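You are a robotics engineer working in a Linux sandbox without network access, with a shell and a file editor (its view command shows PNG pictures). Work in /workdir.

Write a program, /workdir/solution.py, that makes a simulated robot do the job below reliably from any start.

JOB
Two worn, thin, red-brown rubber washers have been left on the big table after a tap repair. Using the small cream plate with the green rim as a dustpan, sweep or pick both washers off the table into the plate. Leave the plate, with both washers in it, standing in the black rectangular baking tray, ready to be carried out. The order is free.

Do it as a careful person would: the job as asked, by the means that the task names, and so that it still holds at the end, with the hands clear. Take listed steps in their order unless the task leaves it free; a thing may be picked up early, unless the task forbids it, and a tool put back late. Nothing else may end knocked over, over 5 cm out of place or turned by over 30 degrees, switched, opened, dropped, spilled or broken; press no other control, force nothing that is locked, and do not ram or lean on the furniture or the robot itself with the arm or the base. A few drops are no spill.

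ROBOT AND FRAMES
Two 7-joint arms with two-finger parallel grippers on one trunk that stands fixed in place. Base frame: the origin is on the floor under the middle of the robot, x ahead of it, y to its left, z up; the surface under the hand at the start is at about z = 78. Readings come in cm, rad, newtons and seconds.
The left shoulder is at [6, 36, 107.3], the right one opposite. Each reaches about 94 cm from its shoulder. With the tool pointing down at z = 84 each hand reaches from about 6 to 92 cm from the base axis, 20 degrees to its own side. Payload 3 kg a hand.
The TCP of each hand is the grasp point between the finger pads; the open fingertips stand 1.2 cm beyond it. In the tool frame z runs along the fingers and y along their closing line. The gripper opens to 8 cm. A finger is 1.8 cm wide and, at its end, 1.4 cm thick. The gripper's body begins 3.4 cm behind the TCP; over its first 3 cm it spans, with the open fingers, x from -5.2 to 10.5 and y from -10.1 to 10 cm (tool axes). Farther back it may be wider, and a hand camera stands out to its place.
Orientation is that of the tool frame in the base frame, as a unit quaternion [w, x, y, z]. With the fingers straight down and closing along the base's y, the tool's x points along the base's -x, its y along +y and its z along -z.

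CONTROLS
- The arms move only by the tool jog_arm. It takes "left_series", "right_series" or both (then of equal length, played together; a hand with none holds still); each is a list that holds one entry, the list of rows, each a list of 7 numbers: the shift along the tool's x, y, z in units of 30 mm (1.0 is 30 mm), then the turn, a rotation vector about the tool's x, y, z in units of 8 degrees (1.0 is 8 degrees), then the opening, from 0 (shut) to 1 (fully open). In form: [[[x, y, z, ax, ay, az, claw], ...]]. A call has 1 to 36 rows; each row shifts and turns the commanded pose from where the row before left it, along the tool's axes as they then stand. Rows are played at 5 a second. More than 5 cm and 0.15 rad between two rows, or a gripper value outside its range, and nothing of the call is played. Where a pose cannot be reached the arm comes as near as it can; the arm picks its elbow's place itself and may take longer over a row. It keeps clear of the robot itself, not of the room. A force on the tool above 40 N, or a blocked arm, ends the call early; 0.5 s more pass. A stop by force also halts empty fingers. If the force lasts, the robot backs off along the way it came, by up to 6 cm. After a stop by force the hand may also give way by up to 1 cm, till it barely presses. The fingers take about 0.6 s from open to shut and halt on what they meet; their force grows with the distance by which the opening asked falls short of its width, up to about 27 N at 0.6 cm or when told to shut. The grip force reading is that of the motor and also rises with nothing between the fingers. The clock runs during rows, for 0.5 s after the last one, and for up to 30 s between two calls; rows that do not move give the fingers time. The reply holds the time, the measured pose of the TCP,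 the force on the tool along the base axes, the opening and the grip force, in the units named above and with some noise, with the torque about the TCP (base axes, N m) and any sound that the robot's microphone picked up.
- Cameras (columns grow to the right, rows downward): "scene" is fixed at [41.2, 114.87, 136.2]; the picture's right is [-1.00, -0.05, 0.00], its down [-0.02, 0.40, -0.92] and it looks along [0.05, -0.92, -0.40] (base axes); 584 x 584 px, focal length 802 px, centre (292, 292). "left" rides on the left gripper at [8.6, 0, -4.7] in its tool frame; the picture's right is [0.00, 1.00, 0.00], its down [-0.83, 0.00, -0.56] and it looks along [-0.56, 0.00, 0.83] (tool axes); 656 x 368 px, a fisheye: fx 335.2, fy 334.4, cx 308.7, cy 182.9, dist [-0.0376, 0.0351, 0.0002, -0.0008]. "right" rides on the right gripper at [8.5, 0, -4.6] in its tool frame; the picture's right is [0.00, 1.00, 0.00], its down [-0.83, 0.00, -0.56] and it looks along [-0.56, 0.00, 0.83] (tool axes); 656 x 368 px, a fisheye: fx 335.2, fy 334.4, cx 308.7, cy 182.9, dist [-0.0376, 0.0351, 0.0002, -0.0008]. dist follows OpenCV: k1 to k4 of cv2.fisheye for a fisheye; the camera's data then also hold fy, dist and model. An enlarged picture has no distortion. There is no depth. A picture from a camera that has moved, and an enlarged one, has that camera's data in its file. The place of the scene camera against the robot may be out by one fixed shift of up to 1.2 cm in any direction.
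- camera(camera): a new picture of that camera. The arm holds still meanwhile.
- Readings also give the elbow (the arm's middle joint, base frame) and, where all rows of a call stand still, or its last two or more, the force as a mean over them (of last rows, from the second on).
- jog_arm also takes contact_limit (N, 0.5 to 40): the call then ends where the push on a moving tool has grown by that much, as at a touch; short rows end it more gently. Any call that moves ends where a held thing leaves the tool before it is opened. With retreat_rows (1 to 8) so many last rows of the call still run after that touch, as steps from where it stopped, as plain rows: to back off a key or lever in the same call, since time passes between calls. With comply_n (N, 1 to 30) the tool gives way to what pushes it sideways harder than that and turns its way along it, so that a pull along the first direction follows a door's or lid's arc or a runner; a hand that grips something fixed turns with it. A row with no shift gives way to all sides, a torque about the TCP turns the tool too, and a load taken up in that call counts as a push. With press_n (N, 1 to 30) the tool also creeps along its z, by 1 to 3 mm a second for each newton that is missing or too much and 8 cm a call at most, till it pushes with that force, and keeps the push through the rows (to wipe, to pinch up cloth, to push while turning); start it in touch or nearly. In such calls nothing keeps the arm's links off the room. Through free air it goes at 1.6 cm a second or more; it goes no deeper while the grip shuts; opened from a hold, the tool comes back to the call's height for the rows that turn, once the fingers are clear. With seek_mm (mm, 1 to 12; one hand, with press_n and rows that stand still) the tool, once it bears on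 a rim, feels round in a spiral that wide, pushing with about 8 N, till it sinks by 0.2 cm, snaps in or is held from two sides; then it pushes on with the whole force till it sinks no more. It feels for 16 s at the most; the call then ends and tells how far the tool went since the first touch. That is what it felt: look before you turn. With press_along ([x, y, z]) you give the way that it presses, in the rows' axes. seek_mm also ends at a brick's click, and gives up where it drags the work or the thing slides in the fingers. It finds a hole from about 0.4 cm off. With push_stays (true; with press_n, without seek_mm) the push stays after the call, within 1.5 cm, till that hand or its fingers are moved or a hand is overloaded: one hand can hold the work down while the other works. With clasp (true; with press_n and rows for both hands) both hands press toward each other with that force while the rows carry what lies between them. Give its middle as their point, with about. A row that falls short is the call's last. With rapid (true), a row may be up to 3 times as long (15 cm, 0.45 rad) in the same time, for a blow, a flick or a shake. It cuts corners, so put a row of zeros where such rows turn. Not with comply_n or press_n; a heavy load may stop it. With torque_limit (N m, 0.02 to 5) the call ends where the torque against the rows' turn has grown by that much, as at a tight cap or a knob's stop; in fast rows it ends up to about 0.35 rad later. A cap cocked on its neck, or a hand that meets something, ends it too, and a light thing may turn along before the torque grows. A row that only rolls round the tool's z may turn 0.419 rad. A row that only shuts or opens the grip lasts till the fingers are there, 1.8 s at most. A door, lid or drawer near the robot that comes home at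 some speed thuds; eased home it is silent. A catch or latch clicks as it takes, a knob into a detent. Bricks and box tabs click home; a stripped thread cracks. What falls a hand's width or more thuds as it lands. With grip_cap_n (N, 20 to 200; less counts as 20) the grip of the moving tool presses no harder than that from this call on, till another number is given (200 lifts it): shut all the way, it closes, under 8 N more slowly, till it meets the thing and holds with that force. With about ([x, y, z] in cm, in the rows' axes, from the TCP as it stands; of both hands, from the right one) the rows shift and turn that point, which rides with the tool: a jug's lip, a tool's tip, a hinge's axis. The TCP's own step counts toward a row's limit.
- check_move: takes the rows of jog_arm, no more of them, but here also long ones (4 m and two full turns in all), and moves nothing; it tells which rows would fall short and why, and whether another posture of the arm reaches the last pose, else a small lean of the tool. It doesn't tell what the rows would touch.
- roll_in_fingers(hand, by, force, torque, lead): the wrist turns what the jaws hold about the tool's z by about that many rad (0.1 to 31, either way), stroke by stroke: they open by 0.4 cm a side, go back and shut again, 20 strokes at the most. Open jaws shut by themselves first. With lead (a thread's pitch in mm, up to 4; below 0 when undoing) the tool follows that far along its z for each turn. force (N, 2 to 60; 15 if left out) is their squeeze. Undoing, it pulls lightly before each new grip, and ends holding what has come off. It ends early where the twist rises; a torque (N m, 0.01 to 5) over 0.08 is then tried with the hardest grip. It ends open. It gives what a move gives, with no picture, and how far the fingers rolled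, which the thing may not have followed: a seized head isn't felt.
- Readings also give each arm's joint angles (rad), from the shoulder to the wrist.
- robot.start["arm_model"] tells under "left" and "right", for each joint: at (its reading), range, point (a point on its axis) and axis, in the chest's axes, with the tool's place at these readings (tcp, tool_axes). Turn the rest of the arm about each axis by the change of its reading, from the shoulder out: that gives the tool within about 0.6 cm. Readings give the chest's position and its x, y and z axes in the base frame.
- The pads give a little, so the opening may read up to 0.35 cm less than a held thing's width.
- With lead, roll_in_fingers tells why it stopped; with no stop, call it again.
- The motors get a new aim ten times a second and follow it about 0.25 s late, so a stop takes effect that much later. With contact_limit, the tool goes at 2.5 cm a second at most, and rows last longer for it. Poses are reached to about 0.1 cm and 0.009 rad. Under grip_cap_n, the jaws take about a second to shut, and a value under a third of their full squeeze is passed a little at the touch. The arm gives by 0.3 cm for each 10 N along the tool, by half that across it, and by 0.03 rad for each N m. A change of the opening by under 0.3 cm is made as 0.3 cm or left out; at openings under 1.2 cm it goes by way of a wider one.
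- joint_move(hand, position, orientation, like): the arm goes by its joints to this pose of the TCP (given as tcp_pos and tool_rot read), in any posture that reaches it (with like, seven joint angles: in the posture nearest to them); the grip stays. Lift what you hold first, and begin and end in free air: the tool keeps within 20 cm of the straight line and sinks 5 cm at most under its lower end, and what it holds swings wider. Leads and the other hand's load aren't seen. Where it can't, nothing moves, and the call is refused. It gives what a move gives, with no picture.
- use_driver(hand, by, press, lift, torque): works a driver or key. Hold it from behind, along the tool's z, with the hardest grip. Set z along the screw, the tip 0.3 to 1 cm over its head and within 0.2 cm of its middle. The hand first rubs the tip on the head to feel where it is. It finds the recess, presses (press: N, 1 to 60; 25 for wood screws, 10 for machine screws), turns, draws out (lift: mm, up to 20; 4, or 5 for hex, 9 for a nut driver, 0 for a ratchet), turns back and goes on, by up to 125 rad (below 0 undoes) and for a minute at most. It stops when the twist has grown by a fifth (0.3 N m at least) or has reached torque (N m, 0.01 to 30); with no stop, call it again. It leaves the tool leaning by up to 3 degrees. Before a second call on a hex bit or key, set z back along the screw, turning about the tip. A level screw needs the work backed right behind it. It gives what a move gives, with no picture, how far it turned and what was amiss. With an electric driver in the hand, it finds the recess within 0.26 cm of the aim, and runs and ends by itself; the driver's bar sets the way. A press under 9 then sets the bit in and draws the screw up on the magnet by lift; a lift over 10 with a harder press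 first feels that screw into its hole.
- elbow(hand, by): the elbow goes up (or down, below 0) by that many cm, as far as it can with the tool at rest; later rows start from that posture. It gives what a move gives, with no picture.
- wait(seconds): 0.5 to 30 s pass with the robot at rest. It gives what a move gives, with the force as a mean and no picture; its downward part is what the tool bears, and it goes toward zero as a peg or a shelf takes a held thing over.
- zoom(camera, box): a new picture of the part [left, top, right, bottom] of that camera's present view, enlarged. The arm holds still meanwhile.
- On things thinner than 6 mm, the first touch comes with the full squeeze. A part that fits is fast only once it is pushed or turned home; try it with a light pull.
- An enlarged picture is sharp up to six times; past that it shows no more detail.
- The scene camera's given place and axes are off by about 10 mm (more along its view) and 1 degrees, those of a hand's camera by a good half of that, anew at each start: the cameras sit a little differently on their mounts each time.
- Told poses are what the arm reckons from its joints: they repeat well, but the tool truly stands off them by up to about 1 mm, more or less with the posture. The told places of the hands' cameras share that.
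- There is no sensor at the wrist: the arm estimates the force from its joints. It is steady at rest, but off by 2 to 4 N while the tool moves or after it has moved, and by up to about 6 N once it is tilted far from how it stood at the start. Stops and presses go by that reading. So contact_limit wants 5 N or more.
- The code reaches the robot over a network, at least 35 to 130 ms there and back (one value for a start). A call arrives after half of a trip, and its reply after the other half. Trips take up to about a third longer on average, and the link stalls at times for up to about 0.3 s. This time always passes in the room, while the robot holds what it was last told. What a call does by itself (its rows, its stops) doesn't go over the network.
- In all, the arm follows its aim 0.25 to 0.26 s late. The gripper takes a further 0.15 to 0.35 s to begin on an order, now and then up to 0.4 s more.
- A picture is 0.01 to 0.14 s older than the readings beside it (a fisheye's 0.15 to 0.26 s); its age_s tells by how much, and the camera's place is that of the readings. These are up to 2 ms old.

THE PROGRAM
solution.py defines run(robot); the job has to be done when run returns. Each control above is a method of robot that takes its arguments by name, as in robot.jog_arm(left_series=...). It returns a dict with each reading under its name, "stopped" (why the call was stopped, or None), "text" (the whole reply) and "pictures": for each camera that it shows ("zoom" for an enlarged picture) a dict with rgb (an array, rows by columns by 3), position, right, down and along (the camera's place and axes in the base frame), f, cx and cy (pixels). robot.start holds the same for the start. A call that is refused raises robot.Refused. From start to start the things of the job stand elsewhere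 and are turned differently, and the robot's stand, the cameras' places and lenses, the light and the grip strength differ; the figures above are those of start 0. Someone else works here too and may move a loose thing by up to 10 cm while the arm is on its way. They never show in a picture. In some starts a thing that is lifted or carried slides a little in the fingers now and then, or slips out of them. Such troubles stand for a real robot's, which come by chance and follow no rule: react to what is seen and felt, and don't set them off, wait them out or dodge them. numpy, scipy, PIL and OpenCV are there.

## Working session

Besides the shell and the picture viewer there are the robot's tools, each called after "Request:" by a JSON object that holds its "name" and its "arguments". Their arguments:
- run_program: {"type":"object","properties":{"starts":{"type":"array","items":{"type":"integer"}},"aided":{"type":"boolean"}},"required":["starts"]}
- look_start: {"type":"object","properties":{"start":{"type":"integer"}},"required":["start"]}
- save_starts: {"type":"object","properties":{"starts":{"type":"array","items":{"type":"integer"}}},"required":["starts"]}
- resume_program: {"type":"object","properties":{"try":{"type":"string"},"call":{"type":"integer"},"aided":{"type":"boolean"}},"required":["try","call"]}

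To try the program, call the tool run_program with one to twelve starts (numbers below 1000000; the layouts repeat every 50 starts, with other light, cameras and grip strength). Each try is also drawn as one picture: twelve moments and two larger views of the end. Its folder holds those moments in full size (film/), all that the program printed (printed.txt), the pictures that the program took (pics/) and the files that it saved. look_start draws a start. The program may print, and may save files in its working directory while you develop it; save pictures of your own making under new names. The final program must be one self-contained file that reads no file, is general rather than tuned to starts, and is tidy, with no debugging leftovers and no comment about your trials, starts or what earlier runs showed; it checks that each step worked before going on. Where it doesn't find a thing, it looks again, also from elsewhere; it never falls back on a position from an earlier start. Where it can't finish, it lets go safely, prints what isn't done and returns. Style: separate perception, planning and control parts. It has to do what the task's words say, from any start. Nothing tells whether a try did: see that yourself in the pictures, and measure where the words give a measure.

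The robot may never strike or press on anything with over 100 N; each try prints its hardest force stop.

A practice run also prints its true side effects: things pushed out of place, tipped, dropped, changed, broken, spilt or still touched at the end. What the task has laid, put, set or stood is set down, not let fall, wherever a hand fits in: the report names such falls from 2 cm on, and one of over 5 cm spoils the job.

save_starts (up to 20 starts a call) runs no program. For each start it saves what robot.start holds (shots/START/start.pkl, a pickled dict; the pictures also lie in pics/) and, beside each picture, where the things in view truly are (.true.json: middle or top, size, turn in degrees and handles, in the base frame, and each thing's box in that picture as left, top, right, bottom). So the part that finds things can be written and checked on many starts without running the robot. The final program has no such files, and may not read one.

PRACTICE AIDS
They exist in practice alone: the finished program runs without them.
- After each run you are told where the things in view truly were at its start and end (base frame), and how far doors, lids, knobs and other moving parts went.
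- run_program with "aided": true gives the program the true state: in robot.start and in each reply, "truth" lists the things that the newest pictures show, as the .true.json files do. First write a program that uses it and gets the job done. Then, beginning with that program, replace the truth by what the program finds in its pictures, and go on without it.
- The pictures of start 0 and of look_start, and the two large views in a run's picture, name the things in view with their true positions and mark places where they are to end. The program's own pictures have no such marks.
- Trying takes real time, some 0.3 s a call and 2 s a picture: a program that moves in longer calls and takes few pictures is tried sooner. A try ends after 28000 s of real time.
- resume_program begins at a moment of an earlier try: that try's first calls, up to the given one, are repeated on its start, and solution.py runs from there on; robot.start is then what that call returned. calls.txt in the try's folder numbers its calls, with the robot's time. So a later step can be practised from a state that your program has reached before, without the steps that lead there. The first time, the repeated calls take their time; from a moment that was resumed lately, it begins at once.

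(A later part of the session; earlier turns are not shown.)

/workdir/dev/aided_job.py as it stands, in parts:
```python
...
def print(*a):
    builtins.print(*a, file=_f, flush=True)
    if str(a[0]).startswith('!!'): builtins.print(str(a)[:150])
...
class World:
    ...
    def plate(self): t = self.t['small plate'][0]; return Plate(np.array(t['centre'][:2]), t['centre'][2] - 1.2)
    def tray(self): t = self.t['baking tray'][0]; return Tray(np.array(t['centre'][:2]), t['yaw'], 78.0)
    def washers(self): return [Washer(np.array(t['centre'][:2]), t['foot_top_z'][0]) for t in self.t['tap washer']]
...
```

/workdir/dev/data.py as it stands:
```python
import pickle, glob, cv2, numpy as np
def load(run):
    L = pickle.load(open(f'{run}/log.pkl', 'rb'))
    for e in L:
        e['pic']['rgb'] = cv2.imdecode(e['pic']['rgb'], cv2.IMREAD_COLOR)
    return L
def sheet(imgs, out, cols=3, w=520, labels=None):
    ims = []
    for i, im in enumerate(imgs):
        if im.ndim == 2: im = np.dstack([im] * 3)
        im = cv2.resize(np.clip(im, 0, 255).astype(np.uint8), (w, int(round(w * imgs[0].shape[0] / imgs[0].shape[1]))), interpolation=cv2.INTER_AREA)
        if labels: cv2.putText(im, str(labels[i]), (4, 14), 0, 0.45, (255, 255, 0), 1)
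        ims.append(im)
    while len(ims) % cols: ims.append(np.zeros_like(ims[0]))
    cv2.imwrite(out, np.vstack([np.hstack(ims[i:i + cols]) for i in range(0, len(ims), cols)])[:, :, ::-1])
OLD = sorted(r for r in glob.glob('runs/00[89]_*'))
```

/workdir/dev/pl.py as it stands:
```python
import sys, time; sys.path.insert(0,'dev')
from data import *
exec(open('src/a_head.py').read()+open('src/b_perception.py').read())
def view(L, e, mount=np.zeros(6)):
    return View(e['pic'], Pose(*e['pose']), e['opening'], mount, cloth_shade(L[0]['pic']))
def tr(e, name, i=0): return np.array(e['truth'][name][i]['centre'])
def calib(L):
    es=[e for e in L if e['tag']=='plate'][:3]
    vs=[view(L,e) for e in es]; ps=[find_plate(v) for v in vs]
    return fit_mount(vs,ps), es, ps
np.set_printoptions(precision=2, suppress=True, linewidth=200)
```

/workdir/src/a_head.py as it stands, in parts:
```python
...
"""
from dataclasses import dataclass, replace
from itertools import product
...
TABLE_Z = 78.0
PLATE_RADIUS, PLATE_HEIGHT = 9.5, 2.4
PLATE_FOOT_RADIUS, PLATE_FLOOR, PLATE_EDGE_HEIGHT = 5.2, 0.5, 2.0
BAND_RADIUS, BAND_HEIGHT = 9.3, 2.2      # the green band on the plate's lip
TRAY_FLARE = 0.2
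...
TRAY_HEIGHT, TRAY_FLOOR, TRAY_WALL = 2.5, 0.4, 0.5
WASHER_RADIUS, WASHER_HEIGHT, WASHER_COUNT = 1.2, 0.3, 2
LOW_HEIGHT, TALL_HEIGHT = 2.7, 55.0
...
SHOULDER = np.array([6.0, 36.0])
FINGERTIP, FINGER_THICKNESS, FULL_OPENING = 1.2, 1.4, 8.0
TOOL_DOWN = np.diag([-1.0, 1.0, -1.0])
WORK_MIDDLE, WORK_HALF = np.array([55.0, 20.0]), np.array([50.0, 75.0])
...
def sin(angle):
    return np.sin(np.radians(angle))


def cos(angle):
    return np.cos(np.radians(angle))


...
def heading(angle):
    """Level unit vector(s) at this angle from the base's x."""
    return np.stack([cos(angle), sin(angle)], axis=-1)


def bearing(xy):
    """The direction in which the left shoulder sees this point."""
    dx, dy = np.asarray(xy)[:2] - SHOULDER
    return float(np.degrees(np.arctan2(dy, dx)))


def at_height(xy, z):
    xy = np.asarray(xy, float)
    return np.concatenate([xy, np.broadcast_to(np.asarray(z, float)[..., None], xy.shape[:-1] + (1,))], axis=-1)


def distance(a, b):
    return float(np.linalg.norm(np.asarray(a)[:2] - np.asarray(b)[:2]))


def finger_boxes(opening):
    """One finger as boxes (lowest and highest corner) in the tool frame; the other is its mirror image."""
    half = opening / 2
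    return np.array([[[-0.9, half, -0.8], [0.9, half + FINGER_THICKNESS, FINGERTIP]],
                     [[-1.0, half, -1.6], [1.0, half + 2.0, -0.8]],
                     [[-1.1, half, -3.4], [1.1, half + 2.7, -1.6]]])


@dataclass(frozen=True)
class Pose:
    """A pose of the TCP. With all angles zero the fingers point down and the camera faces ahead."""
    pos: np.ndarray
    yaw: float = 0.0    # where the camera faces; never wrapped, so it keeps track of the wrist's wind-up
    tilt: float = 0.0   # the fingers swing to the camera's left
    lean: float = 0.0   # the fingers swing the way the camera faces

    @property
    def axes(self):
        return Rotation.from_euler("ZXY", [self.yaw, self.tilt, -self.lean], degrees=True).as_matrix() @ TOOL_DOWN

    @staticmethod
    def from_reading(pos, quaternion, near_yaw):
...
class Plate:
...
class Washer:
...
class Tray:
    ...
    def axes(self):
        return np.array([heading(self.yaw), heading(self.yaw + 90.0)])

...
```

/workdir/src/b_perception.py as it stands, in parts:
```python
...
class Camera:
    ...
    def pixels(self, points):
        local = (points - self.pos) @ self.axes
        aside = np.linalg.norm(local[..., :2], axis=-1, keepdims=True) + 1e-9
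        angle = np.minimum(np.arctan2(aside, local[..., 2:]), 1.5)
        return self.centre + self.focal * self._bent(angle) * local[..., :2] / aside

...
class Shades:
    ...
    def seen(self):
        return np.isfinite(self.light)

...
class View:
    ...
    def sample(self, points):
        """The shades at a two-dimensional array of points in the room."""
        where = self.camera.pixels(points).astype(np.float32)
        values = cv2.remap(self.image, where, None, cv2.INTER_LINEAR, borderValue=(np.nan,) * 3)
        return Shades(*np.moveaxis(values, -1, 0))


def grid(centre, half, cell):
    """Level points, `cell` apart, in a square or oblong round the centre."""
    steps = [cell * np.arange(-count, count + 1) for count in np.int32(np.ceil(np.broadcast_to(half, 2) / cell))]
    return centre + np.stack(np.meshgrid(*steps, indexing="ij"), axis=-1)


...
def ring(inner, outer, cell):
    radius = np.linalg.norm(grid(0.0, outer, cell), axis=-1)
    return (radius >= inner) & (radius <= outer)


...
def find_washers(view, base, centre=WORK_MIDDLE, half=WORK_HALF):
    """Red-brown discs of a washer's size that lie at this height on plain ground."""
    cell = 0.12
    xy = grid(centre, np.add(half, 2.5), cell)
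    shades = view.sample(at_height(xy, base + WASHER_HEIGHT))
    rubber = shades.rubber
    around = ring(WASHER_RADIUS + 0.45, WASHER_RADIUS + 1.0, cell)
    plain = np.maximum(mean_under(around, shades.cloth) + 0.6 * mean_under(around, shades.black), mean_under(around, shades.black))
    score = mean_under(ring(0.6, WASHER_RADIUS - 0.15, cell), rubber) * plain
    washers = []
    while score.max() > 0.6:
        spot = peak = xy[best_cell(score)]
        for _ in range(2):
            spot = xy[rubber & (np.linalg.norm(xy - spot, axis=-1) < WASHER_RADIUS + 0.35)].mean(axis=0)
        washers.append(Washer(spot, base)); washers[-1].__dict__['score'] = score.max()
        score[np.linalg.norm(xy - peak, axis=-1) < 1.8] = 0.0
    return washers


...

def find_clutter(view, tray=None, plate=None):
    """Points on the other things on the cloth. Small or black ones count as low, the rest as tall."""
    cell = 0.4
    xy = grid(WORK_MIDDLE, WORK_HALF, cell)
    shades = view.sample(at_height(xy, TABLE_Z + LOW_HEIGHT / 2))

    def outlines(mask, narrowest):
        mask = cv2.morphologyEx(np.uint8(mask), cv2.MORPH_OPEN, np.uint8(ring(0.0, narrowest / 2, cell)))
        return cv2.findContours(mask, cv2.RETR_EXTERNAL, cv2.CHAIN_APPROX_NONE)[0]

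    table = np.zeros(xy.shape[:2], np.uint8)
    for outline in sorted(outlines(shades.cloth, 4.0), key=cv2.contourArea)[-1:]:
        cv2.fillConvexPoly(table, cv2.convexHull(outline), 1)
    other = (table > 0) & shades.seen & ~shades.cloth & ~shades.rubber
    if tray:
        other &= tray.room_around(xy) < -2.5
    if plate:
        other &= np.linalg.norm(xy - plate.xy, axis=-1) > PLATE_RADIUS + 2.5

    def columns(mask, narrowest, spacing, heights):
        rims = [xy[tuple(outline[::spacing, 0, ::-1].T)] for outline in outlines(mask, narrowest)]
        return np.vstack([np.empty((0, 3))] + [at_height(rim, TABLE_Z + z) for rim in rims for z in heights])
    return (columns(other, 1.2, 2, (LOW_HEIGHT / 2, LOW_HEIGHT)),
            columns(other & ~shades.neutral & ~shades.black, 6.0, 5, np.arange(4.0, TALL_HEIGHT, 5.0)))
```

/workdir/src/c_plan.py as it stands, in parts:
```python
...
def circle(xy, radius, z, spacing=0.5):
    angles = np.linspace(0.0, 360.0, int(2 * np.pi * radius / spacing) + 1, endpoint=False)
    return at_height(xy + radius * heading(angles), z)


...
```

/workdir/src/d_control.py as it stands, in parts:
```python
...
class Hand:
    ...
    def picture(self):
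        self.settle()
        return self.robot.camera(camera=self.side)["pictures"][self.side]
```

```bash
cd /workdir; python - <<'E'
s=open('src/b_perception.py').read()
s=s.replace("; washers[-1].__dict__['score'] = score.max()","").replace("while score.max() > 0.6:","while score.max() > 0.75:")
i=s.index("def find_clutter")
s=s[:i]+'''def find_surroundings(views, tray, plate):
    """The table's outline and the other things on it. Small or black ones count as low, the rest as tall."""
    cell = 0.4
    xy = grid(WORK_MIDDLE, WORK_HALF, cell)
    maps = [view.sample(at_height(xy, TABLE_Z + LOW_HEIGHT / 2)) for view in views]

    def outlines(mask, narrowest):
        mask = cv2.morphologyEx(np.uint8(mask), cv2.MORPH_OPEN, np.uint8(ring(0.0, narrowest / 2, cell)))
        return cv2.findContours(mask, cv2.RETR_EXTERNAL, cv2.CHAIN_APPROX_NONE)[0]

    def points(outline):
        return xy[tuple(outline[:, 0, ::-1].T)]

    cloths = [max(found, key=cv2.contourArea) for shades in maps if (found := outlines(shades.cloth, 4.0))]
    hull = cv2.convexHull(np.vstack(cloths))
    table = cv2.fillConvexPoly(np.zeros(xy.shape[:2], np.uint8), hull, 1)
    inland = cv2.erode(table, np.uint8(ring(0.0, 3.0, cell))) > 0
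    unknown = (tray.room_around(xy) < -2.5) & (np.linalg.norm(xy - plate.xy, axis=-1) > PLATE_RADIUS + 2.5)
    low, tall = [np.empty((0, 3))], [np.empty((0, 3))]
    for shades in maps:
        other = unknown & shades.seen & ~shades.cloth & ~shades.rubber
        for outline in outlines(other & inland, 1.2):
            low += [at_height(points(outline)[::2], TABLE_Z + z) for z in (LOW_HEIGHT / 2, LOW_HEIGHT)]
        for outline in outlines(other & ~shades.neutral & ~shades.black, 6.0):
            if inland[tuple(outline[:, 0, ::-1].T)].any():
                tall += [at_height(points(outline)[::5], TABLE_Z + z) for z in np.arange(4.0, TALL_HEIGHT, 5.0)]
    return Surroundings(points(hull), np.vstack(low), np.vstack(tall))
'''
open('src/b_perception.py','w').write(s)
h=open('src/a_head.py').read()
h=h.rstrip('\n')+'''


@dataclass(frozen=True)
class Surroundings:
    table: np.ndarray   # corners of the cloth's outline
    low: np.ndarray     # points on low things that are not part of the job
    tall: np.ndarray    # points on tall ones

    def room_around(self, xy):
        """Distance from a point to the table's edge; negative outside."""
        return cv2.pointPolygonTest(np.float32(self.table), (float(xy[0]), float(xy[1])), True)
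'''
open('src/a_head.py','w').write(h)
E
cat > dev/evs.py <<'E'
exec(open('dev/pl.py').read())
import os
ims=[]
for r in (sys.argv[1:] or OLD):
    L=load(r); (m,p,res),es,ps=calib(L)
    vs=[view(L,e,m) for e in L[:2]]
    t=L[0]['truth']; tray=Tray(tr(L[0],'baking tray')[:2],t['baking tray'][0]['yaw']); pl=Plate(tr(L[0],'small plate')[:2],78.)
    t0=time.time(); S=find_surroundings(vs,tray,pl); dt=time.time()-t0
    xy=grid(WORK_MIDDLE,WORK_HALF,0.25)
    im=0
    for v,e in zip(vs[:1],L):
        w=v.camera.pixels(at_height(xy,79.3)).astype(np.float32)
        im=cv2.remap(e['pic']['rgb'],w,None,cv2.INTER_LINEAR)
    def px(p): q=(np.asarray(p)[:2]-xy[0,0])/0.25; return int(q[1]),int(q[0])
    cv2.polylines(im,[np.int32([px(p) for p in S.table])],True,(0,255,0),1)
    for p in S.low: cv2.circle(im,px(p),1,(255,255,0),-1)
    for p in S.tall: cv2.circle(im,px(p),2,(255,0,255),-1)
    cv2.circle(im,px(tr(L[0],'empty carboy')),56,(255,255,255),1)
    ims.append(im[::-1,::-1].copy()); print(r,len(S.low),len(S.tall),round(dt,2))
sheet(ims,'dev/t.png',3,520)
E
python dev/evs.py
```

```text
runs/008_start24 1150 902 0.03
runs/008_start5 302 627 0.03
runs/009_start0 290 605 0.03
runs/009_start1 250 759 0.03
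runs/009_start10 884 132 0.03
runs/009_start2 306 517 0.03
runs/009_start21 1312 759 0.03
runs/009_start23 1276 726 0.03
runs/009_start3 414 660 0.03
runs/009_start8 326 407 0.03
```

View /workdir/dev/t.png

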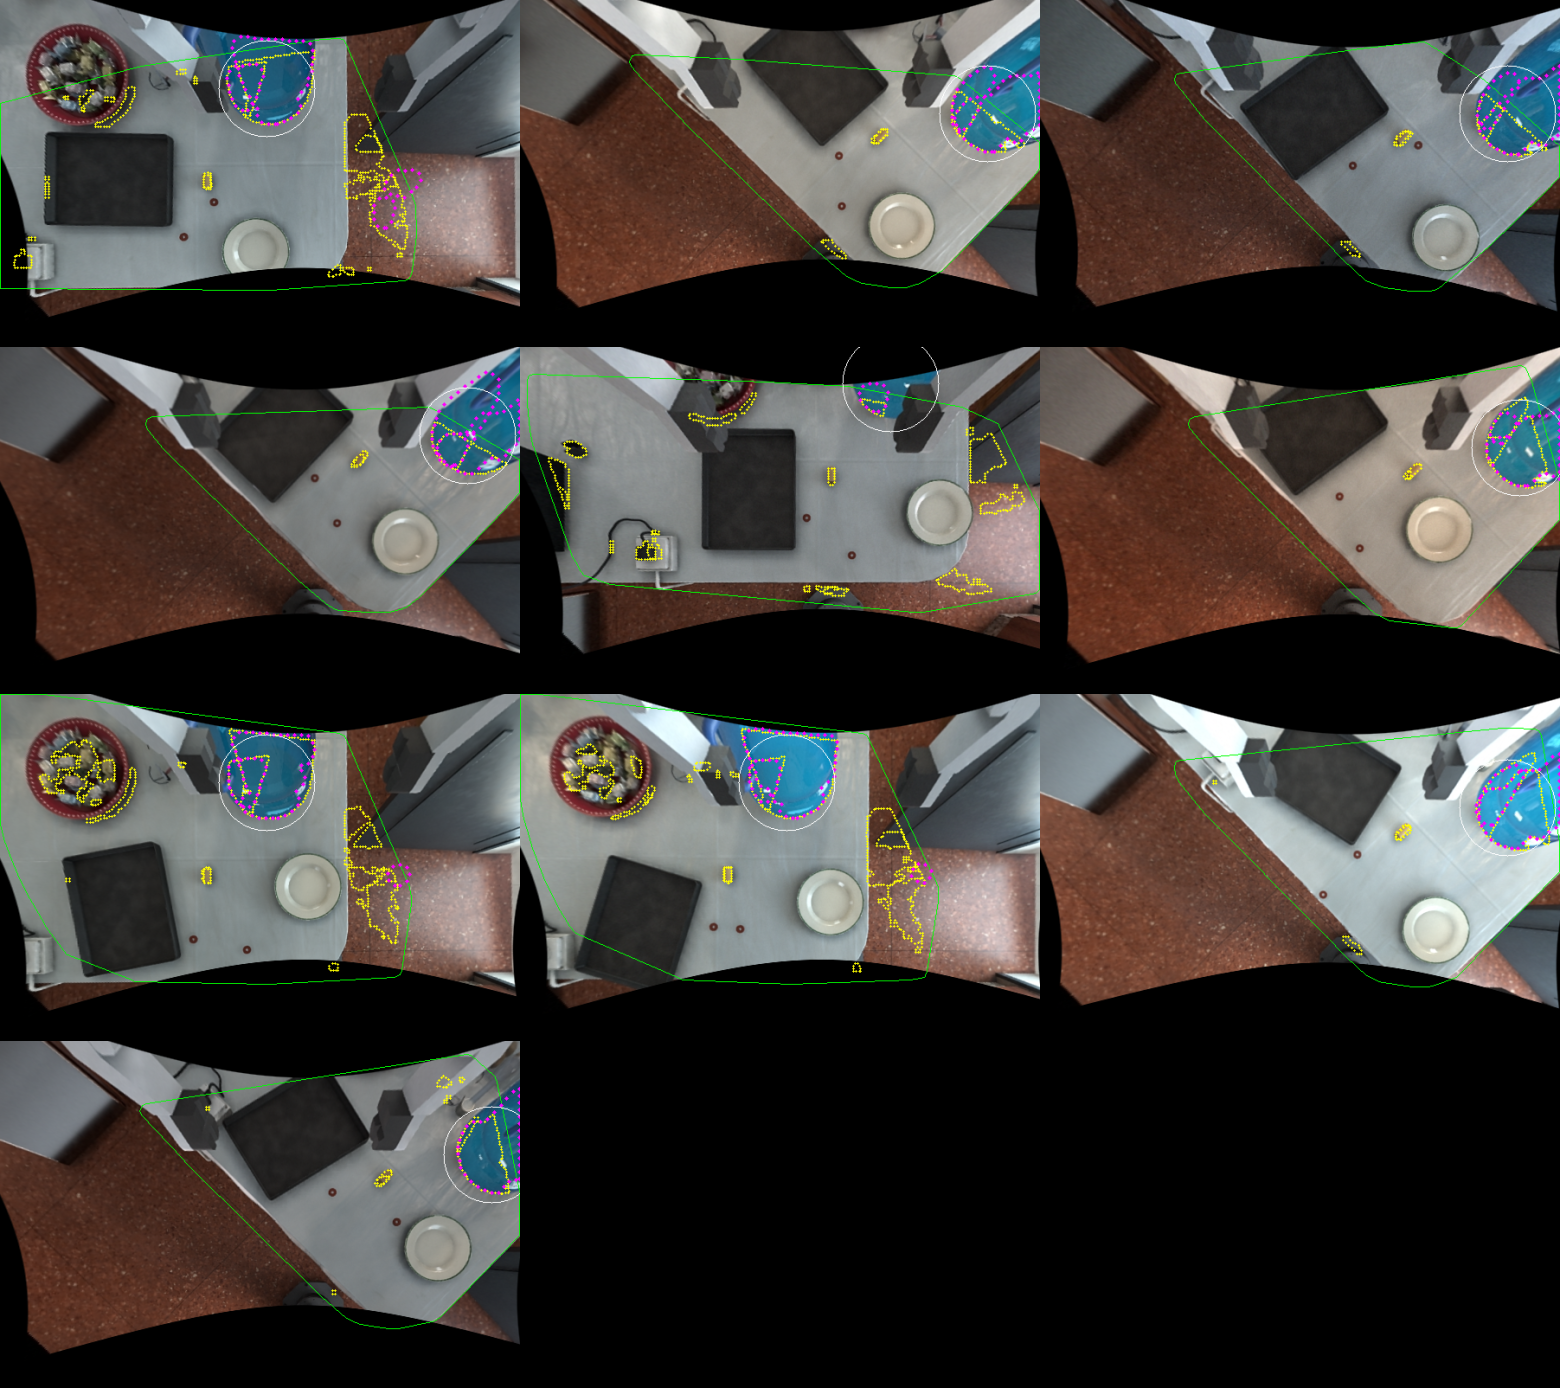

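```bash
cd /workdir; sed -i 's/if (found := outlines(shades.cloth, 4.0))\]/if (found := outlines(shades.cloth \& (shades.red < 0.08), 4.0))]/' src/b_perception.py; python dev/evs.py
```

```text
runs/008_start24 618 627 0.03
runs/008_start5 300 627 0.03
runs/009_start0 286 605 0.03
runs/009_start1 276 759 0.03
runs/009_start10 566 132 0.03
runs/009_start2 306 517 0.03
runs/009_start21 846 660 0.03
runs/009_start23 794 638 0.03
runs/009_start3 414 660 0.03
runs/009_start8 204 407 0.02
```

View /workdir/dev/t.png

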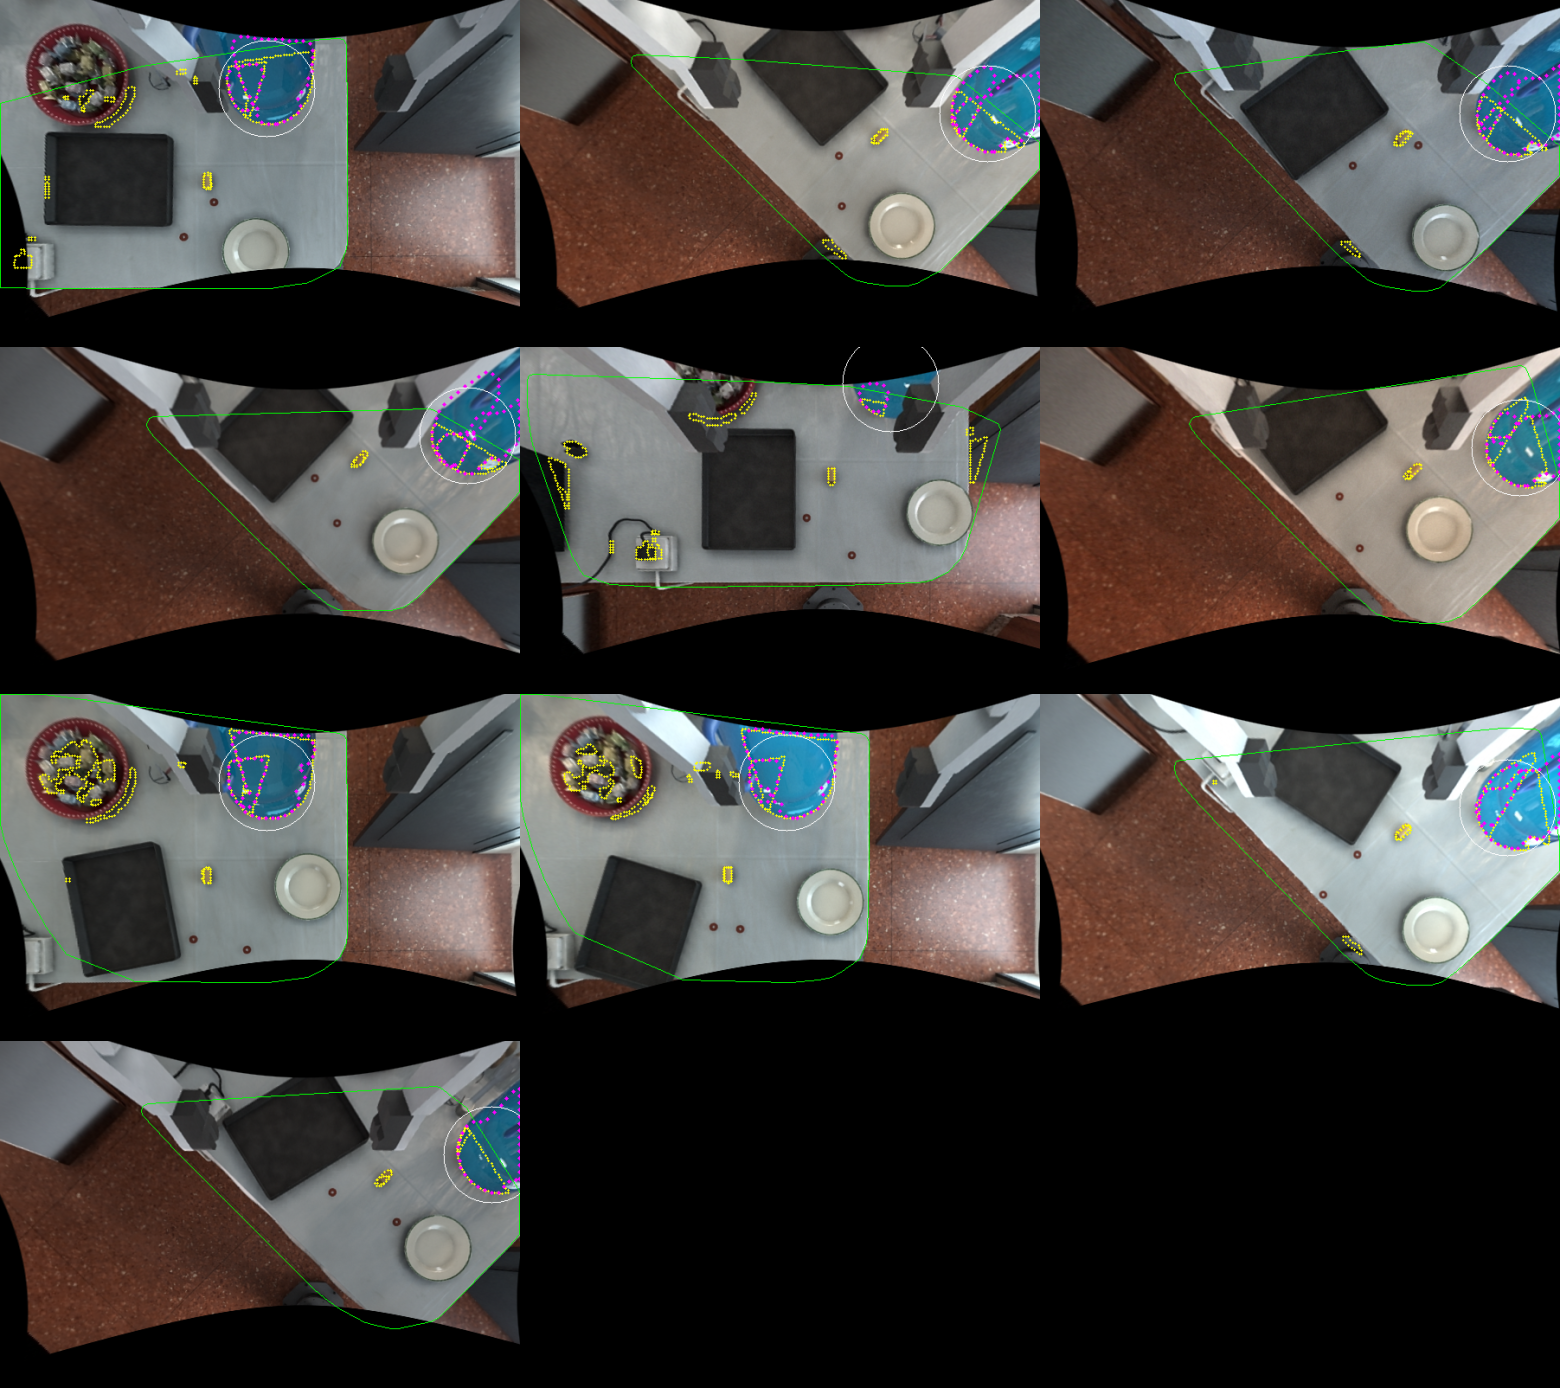

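```bash
cd /workdir; python - <<'E'
s=open('src/b_perception.py').read()
s=s.replace("""    hull = cv2.convexHull(np.vstack(cloths))
""","""    under_tray = outlines(tray.room_around(xy) > 0.0, 4.0)
    hull = cv2.convexHull(np.vstack([*cloths, *under_tray]))
""")
open('src/b_perception.py','w').write(s)
h=open('src/a_head.py').read()
h=h.replace("FINGERTIP, FINGER_THICKNESS, FULL_OPENING = 1.2,","FINGERTIP, FINGER_THICKNESS, FULL_OPENING = 1.25,")
h=h.replace("from dataclasses import dataclass, replace","from dataclasses import dataclass, field, replace")
h=h.rstrip('\n')+'''


@dataclass
class Scene:
    """Where the things were last seen."""
    plate: Plate = None
    tray: Tray = None
    washers: list = field(default_factory=list)
    surroundings: Surroundings = None

    def is_in_plate(self, washer):
        return distance(washer.xy, self.plate.xy) < WELL_RADIUS

    @property
    def loose_washers(self):
        return [washer for washer in self.washers if not self.is_in_plate(washer)]

    @property
    def washers_missing(self):
        return WASHER_COUNT - sum(map(self.is_in_plate, self.washers))

    @property
    def plate_in_tray(self):
        return self.tray.room_around(self.plate.xy) > PLATE_RADIUS - 0.3

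    def ground_at(self, xy):
        return TABLE_Z + TRAY_FLOOR * (self.tray is not None and self.tray.room_around(xy) > 0.0)
'''
h=h.replace("BAND_RADIUS, BAND_HEIGHT","WELL_RADIUS = 6.0\nBAND_RADIUS, BAND_HEIGHT")
open('src/a_head.py','w').write(h)
E
cat > src/c_plan.py <<'E'


# --------------------------------------------------------------------------- planning

REACH = 78.0                    # of the wrist, level from the shoulder
LOOK_HEIGHT, CARRY_HEIGHT = 3.2, 3.5
HOOK_TILT, HOOK_OPENING = 4.5, 6.5
ROLL_UP = ((3.0, 7.0), (6.0, 11.0), (10.0, 19.0), (15.0, 27.0), (20.0, 33.0))   # the plate's roll, the hand's tilt
WASHER_OPENING, RELEASE_OPENING = 4.2, 3.2
BODY_BOXES = np.array([[[-5.2, 0.0, -10.0], [3.2, 10.2, -3.4]],
                       [[0.0, 0.0, -10.0], [10.5, 2.2, -3.4]],
                       [[-9.0, 0.0, -28.0], [9.0, 9.0, -10.0]]])


def hand_gap(pose, opening, points):
    """Least distance from the points to the hand, taken as a few boxes in the tool frame."""
    boxes = np.concatenate([finger_boxes(opening), BODY_BOXES])
    local = (points - pose.pos) @ pose.axes
    local[:, 1] = np.abs(local[:, 1])
    outside = np.maximum(np.maximum(boxes[:, None, 0] - local, local - boxes[:, None, 1]), 0.0)
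    return float(np.linalg.norm(outside, axis=-1).min(initial=np.inf))


def level_gap(xy, points):
    return float(np.linalg.norm(points[:, :2] - xy, axis=1).min(initial=np.inf))


def circle(xy, radius, z, spacing=0.5):
    angles = np.linspace(0.0, 360.0, int(2 * np.pi * radius / spacing) + 1, endpoint=False)
    return at_height(xy + radius * heading(angles), z)


def low_points(scene, xy, leave_out):
    """Points near this place on the low things that the hand could run into."""
    edge, normal = scene.tray.outline()
    points = [scene.surroundings.low] + [at_height(edge - inset * normal, TABLE_Z + TRAY_HEIGHT) for inset in (0.0, TRAY_WALL)]
    points += [circle(washer.xy, WASHER_RADIUS, washer.base + WASHER_HEIGHT) for washer in scene.washers if washer is not leave_out]
    if scene.plate is not leave_out:
        points += [circle(scene.plate.xy, radius, scene.plate.base + z) for radius, z in PLATE_PROFILE[2:]]
    points = np.vstack(points)
    return points[np.linalg.norm(points[:, :2] - xy, axis=1) < 25.0]


def crowding(gap, enough):
    """Cost of a clearance: nothing from `enough` on, steep towards a touch."""
    return 400.0 * max(0.0, 1.0 - gap / enough) ** 2


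def tall_crowding(scene, pose):
    return crowding(hand_gap(pose, FULL_OPENING, scene.surroundings.tall), 8.0)


def wrist_place(pose):
    return pose.pos - 21.0 * pose.axes[:, 2]


def strain(pose):
    """Cost of a wound-up or straightened wrist and of a cramped or stretched arm."""
    reach, ahead = distance(wrist_place(pose), SHOULDER), bearing(pose.pos)
    outward = np.degrees(np.arcsin(pose.axes[:2, 2] @ heading(ahead)))
    straightened = max(0.0, outward - np.interp(distance(pose.pos, SHOULDER), (55.0, 70.0, 78.0), (11.0, 22.0, 33.0)))
    return (((pose.yaw - ahead + 30.0) / 35.0) ** 2 + (straightened / 3.0) ** 2
            + (max(0.0, 42.0 - reach) / 4.0) ** 2 + max(0.0, reach - REACH + 4.0) ** 2)


def view_pose(xy, height, turn=0.0):
    """A pose, fingers down, whose camera has this point of the table in the middle of its picture."""
    yaw = bearing(xy) + turn
    spot = xy - (0.55 * (height + 4.7) - 8.6) * heading(yaw)
    spot = spot - max(0.0, distance(spot, SHOULDER) - REACH + 4.0) * heading(bearing(spot))
    return Pose(at_height(spot, TABLE_Z + height), yaw)


@dataclass(frozen=True)
class LipHold:
    """A way to hold the plate: one finger in its well, the other's pad hooked under its lip."""
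    plate: Plate
    yaw: float
    side: int       # +1: the hand is on the camera's right of the plate

    @property
    def outward(self):
        return heading(self.yaw - 90.0 * self.side)

    def _pose(self, radius, height, tilt):
        return Pose(at_height(self.plate.xy + radius * self.outward, self.plate.base + height), self.yaw, self.side * tilt)

    def _beside(self, pad, opening, tilt, lift):
        """The pose and opening with the outer pad this far from the plate's middle and its tip this high."""
        height = lift + FINGERTIP * cos(tilt) + (opening / 2 + FINGER_THICKNESS) * sin(tilt)
        return self._pose(pad - opening / 2 * cos(tilt) + (height - PLATE_EDGE_HEIGHT) * sin(tilt), height, tilt), opening

    def _rolled(self, roll, tilt):
        """The fingers are shut on the plate, which stands on the far edge of its foot."""
        along = PLATE_FOOT_RADIUS + np.interp(roll + tilt, (11.0, 17.5, 29.0, 52.0), (7.2, 7.0, 6.7, 6.55))
        above = np.interp(roll + tilt, (11.0, 29.0, 43.0), (1.43, 1.36, 1.25))
        return self._pose(along * cos(roll) - above * sin(roll) - PLATE_FOOT_RADIUS, along * sin(roll) + above * cos(roll), tilt)

    def on_ground(self, base):
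        return replace(self, plate=replace(self.plate, base=base))

    def straddle(self):
        """The outer fingertip stands on the ground beside the lip."""
        return self._beside(10.2, HOOK_OPENING, HOOK_TILT, 0.0)[0]

    def slide_in(self):
        """The outer fingertip, pressed on the ground, brings the top of its pad under the lip."""
        return [self._beside(pad, HOOK_OPENING, HOOK_TILT, -0.15)[0] for pad in (10.2, 8.7)]

    def close_in(self):
        """Poses, each with its opening, that bring the inner finger to the well's wall."""
        return [self._beside(8.7, HOOK_OPENING, HOOK_TILT, -0.15), self._beside(8.6, 4.0, HOOK_TILT, -0.15),
                self._beside(8.5, 2.9, 6.0, 0.35)]

    def roll_up(self):
        return [self._rolled(*stage) for stage in ROLL_UP]

    def aloft(self):
        return self.on_ground(TABLE_Z + CARRY_HEIGHT).roll_up()[-1]

    def roll_down(self):
        return self.roll_up()[:1:-1]

    def unhook(self):
        """Poses, each with its opening, that let the lip down and take the pad out from under it."""
        return [(self._rolled(7.0, 13.0), 1.9), (self._rolled(3.5, 7.5), 2.7),
                self._beside(9.0, 4.0, 5.0, 0.2), self._beside(10.2, 5.6, 5.0, 0.15)]

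    def strain(self):
        return (strain(self.straddle()) + strain(self.aloft())) / 2


@dataclass(frozen=True)
class PlateMove:
    pickup: LipHold
    landing: LipHold
    bow: float      # how far the way bends to the left

    def way(self, shares):
        """The holds at these shares of the way."""
        start, end = self.pickup, self.landing
        chord = end.plate.xy - start.plate.xy
        left = np.array([-chord[1], chord[0]]) / max(np.linalg.norm(chord), 1.0)
        return [LipHold(Plate(start.plate.xy + share * chord + self.bow * sin(180.0 * share) * left, TABLE_Z),
                        start.yaw + share * (end.yaw - start.yaw), start.side) for share in shares]


def lip_holds(plate, sides=(1, -1)):
    return [LipHold(plate, bearing(plate.xy) + turn, side) for side in sides for turn in range(-150, 91, 10)]


def cheapest(candidates, cost, count):
    """The best candidates, each after its cost."""
    return sorted(((cost(candidate), candidate) for candidate in candidates), key=lambda pair: pair[0])[:count]


def plan_pickups(scene, side):
    points = low_points(scene, scene.plate.xy, leave_out=scene.plate)

    def cost(hold):
        stages = [(hold.straddle(), HOOK_OPENING), *hold.close_in(), (hold.roll_up()[-1], 0.5)]
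        footing = scene.surroundings.room_around(hold.plate.xy + 11.0 * hold.outward)
        return (hold.strain() + crowding(min(hand_gap(pose, opening, points) for pose, opening in stages), 1.2)
                + crowding(footing, 4.0) + tall_crowding(scene, hold.straddle()) + tall_crowding(scene, hold.aloft()))
    return cheapest(lip_holds(scene.plate, [side]), cost, 6)


def plan_landings(scene, side):
    tray = scene.tray
    spots = [tray.xy + np.array(offset) @ tray.axes for offset in product((-4.5, -2.0, 0.0, 2.0, 4.5), (-0.8, 0.0, 0.8))]
    washers = np.array([washer.xy for washer in scene.loose_washers]).reshape(-1, 2)

    def cost(hold):
        xy = hold.plate.xy
        room = crowding(tray.room_around(xy) - PLATE_RADIUS, 2.4) + crowding(tray.room_around(xy + 12.3 * hold.outward), 1.2)
        return hold.strain() + room + 0.5 * distance(xy, tray.xy) + crowding(level_gap(xy, washers), PLATE_RADIUS + 3.0)
    holds = [hold for xy in spots for hold in lip_holds(Plate(xy, TABLE_Z + TRAY_FLOOR), [side])]
    return cheapest(holds, cost, 6)


def way_cost(scene, move):
    """The plate keeps over the table and off tall things, and goes round low ones where it can."""
    around = scene.surroundings
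    spots = [hold.plate.xy for hold in move.way(np.linspace(0.1, 0.9, 9))]
    over_low = max(0.0, PLATE_RADIUS + 1.0 - min(level_gap(xy, around.low) for xy in spots))
    return ((move.bow / 3.0) ** 2 + over_low ** 2 + crowding(min(map(around.room_around, spots)), PLATE_RADIUS)
            + crowding(min(level_gap(xy, around.tall) for xy in spots) - PLATE_RADIUS, 6.0))


def plan_plate_moves(scene):
    """Ways to bring the plate into the tray, best first."""
    rated = []
    for side in (1, -1):
        pickups, landings = plan_pickups(scene, side), plan_landings(scene, side)
        bows = [PlateMove(pickups[0][1], landings[0][1], bow) for bow in range(-12, 13, 2)]
        bow = min(bows, key=lambda move: way_cost(scene, move)).bow
        for (first, pickup), (last, landing) in product(pickups, landings):
            move = PlateMove(pickup, landing, bow)
            passing = max(tall_crowding(scene, hold.aloft()) for hold in move.way((0.25, 0.5, 0.75, 1.0)))
            rated.append((first + last + passing + abs(landing.yaw - pickup.yaw) / 40.0, move))
    return [move for _, move in sorted(rated, key=lambda pair: pair[0])]


def plan_washer_grasp(scene, washer):
    """The cost and the pose with the fingertips on the ground on both sides of the washer."""
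    points = low_points(scene, washer.xy, leave_out=washer)
    poses = [Pose(at_height(washer.xy, washer.base + FINGERTIP), bearing(washer.xy) + turn) for turn in range(-130, 71, 10)]

    def cost(pose):
        return strain(pose) + crowding(hand_gap(pose, WASHER_OPENING, points), 1.5) + tall_crowding(scene, pose)
    return cheapest(poses, cost, 1)[0]


def plan_washer_drop(scene, wanted):
    """The pose that lays a held washer on a free part of the plate's floor, near the wanted offset from its middle."""
    plate = scene.plate
    points = low_points(scene, plate.xy, leave_out=None)
    spots = [plate.xy + radius * heading(angle) for radius in (1.5, 2.9) for angle in range(0, 360, 20)]
    poses = [Pose(at_height(xy, plate.base + PLATE_FLOOR + FINGERTIP), bearing(plate.xy) + turn)
             for xy in spots for turn in range(-90, 31, 20)]

    def cost(pose):
        gap = min(hand_gap(pose, RELEASE_OPENING, points), level_gap(pose.pos[:2], points) - WASHER_RADIUS)
        return strain(pose) + crowding(gap, 0.9) + 2.0 * distance(pose.pos, plate.xy + wanted) ** 2
    return cheapest(poses, cost, 1)[0][1]
E
python - <<'E'
h=open('/workdir/src/a_head.py').read()
h=h.replace("WELL_RADIUS = 6.0\n","WELL_RADIUS = 6.0\nPLATE_PROFILE = ((0.0, PLATE_FLOOR), (4.9, PLATE_FLOOR), (5.7, 1.0), (6.5, 1.6), (8.0, 2.0), (PLATE_RADIUS, PLATE_HEIGHT))\n")
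open('/workdir/src/a_head.py','w').write(h)
E
cat > dev/evp.py <<'E'
exec(open('dev/pl.py').read()); exec(open('src/c_plan.py').read())
for r in (sys.argv[1:] or OLD):
    L=load(r); (m,p,res),es,ps=calib(L)
    vs=[view(L,e,m) for e in L[:2]]
    t=L[0]['truth']; tray=Tray(tr(L[0],'baking tray')[:2],t['baking tray'][0]['yaw']); pl=Plate(tr(L[0],'small plate')[:2],78.)
    sc=Scene(pl,tray,[],find_surroundings(vs,tray,pl))
    t0=time.time(); mv=plan_plate_moves(sc)[0]; dt=time.time()-t0
    a,b=mv.pickup,mv.landing
    out=f"{r[5:]} {dt:.1f}s side {a.side} turns {a.yaw-bearing(a.plate.xy):.0f} {b.yaw-bearing(b.plate.xy):.0f} d {distance(a.plate.xy,SHOULDER):.0f} {distance(b.plate.xy,SHOULDER):.0f} off {(b.plate.xy-tray.xy)@tray.axes.T} bow {mv.bow} cost {plan_pickups(sc,a.side)[0][0]:.1f} {plan_landings(sc,a.side)[0][0]:.1f} {way_cost(sc,mv):.1f}"
    for i in range(2):
        d=plan_washer_drop(sc,-2.9*a.outward); sc.washers.append(Washer(d.pos[:2],78.5)); out+=f" drop {(d.pos[:2]-pl.xy)@np.array([a.outward,heading(a.yaw)]).T} t{d.yaw-bearing(pl.xy):.0f}"
    mv=plan_plate_moves(sc)[0]
    print(out, f"then {mv.pickup.side} {mv.pickup.yaw-bearing(a.plate.xy):.0f}", [round(plan_washer_grasp(sc,Washer(np.array(w['centre'][:2]),78.))[0],1) for w in t['tap washer']])
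E
python dev/evp.py
```

```text
008_start24 0.3s side -1 turns -30 -40 d 31 54 off [0. 0.] bow 2 cost 1.1 0.0 0.4 drop [-1.48  0.24] t-30 drop [ 0.03 -2.9 ] t-30 then -1 -30 [6.9, 0.4]
008_start5 0.3s side 1 turns -30 -70 d 61 83 off [0. 0.] bow 6 cost 0.0 1.4 4.1 drop [-1.5  0.1] t-30 drop [ 0.32 -2.88] t-30 then 1 -20 [2.0, 0.0]
009_start0 0.3s side -1 turns -10 -10 d 65 70 off [0. 0.] bow 2 cost 0.2 0.4 0.4 drop [-1.5   0.04] t-30 drop [-0.42  2.87] t-10 then -1 -10 [0.7, 25.0]
009_start1 0.3s side 1 turns -30 -60 d 72 78 off [0. 0.] bow 4 cost 0.0 0.6 2.1 drop [-1.49  0.17] t-30 drop [ 0.17 -2.89] t-30 then 1 -20 [4.0, 0.0]
009_start10 0.3s side 1 turns -50 -30 d 80 58 off [0. 0.] bow 6 cost 0.2 0.2 4.1 drop [-0.5  -1.41] t-30 drop [ 2.86 -0.48] t30 then 1 -50 [0.7, 0.0]
009_start2 0.3s side 1 turns -30 -70 d 72 79 off [0. 0.] bow 6 cost 0.0 1.7 4.0 drop [-1.48  0.25] t-30 drop [ 0.02 -2.9 ] t-30 then 1 -30 [0.0, 0.0]
009_start21 0.3s side -1 turns 30 -50 d 53 44 off [0. 0.] bow 6 cost 2.6 0.5 4.0 drop [-1.49 -0.14] t-30 drop [0.24 2.89] t30 then -1 40 [12.3, 12.2]
009_start23 0.3s side -1 turns 20 -30 d 50 40 off [0. 0.] bow 2 cost 1.5 0.0 0.4 drop [-1.48  0.21] t-30 drop [-0.9  -2.76] t30 then -1 30 [6.5, 7.2]
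009_start3 0.3s side 1 turns -30 -50 d 63 79 off [0. 0.] bow 4 cost 0.0 0.0 2.0 drop [-1.5 -0. ] t-30 drop [-0.5  -2.86] t-30 then 1 -30 [4.0, 0.0]
009_start8 0.3s side 1 turns -30 -70 d 78 77 off [0. 0.] bow 6 cost 0.0 2.2 6.2 drop [-1.16 -0.96] t-30 drop [1.16 0.96] t-70 then 1 -30 [0.0, 0.7]
```

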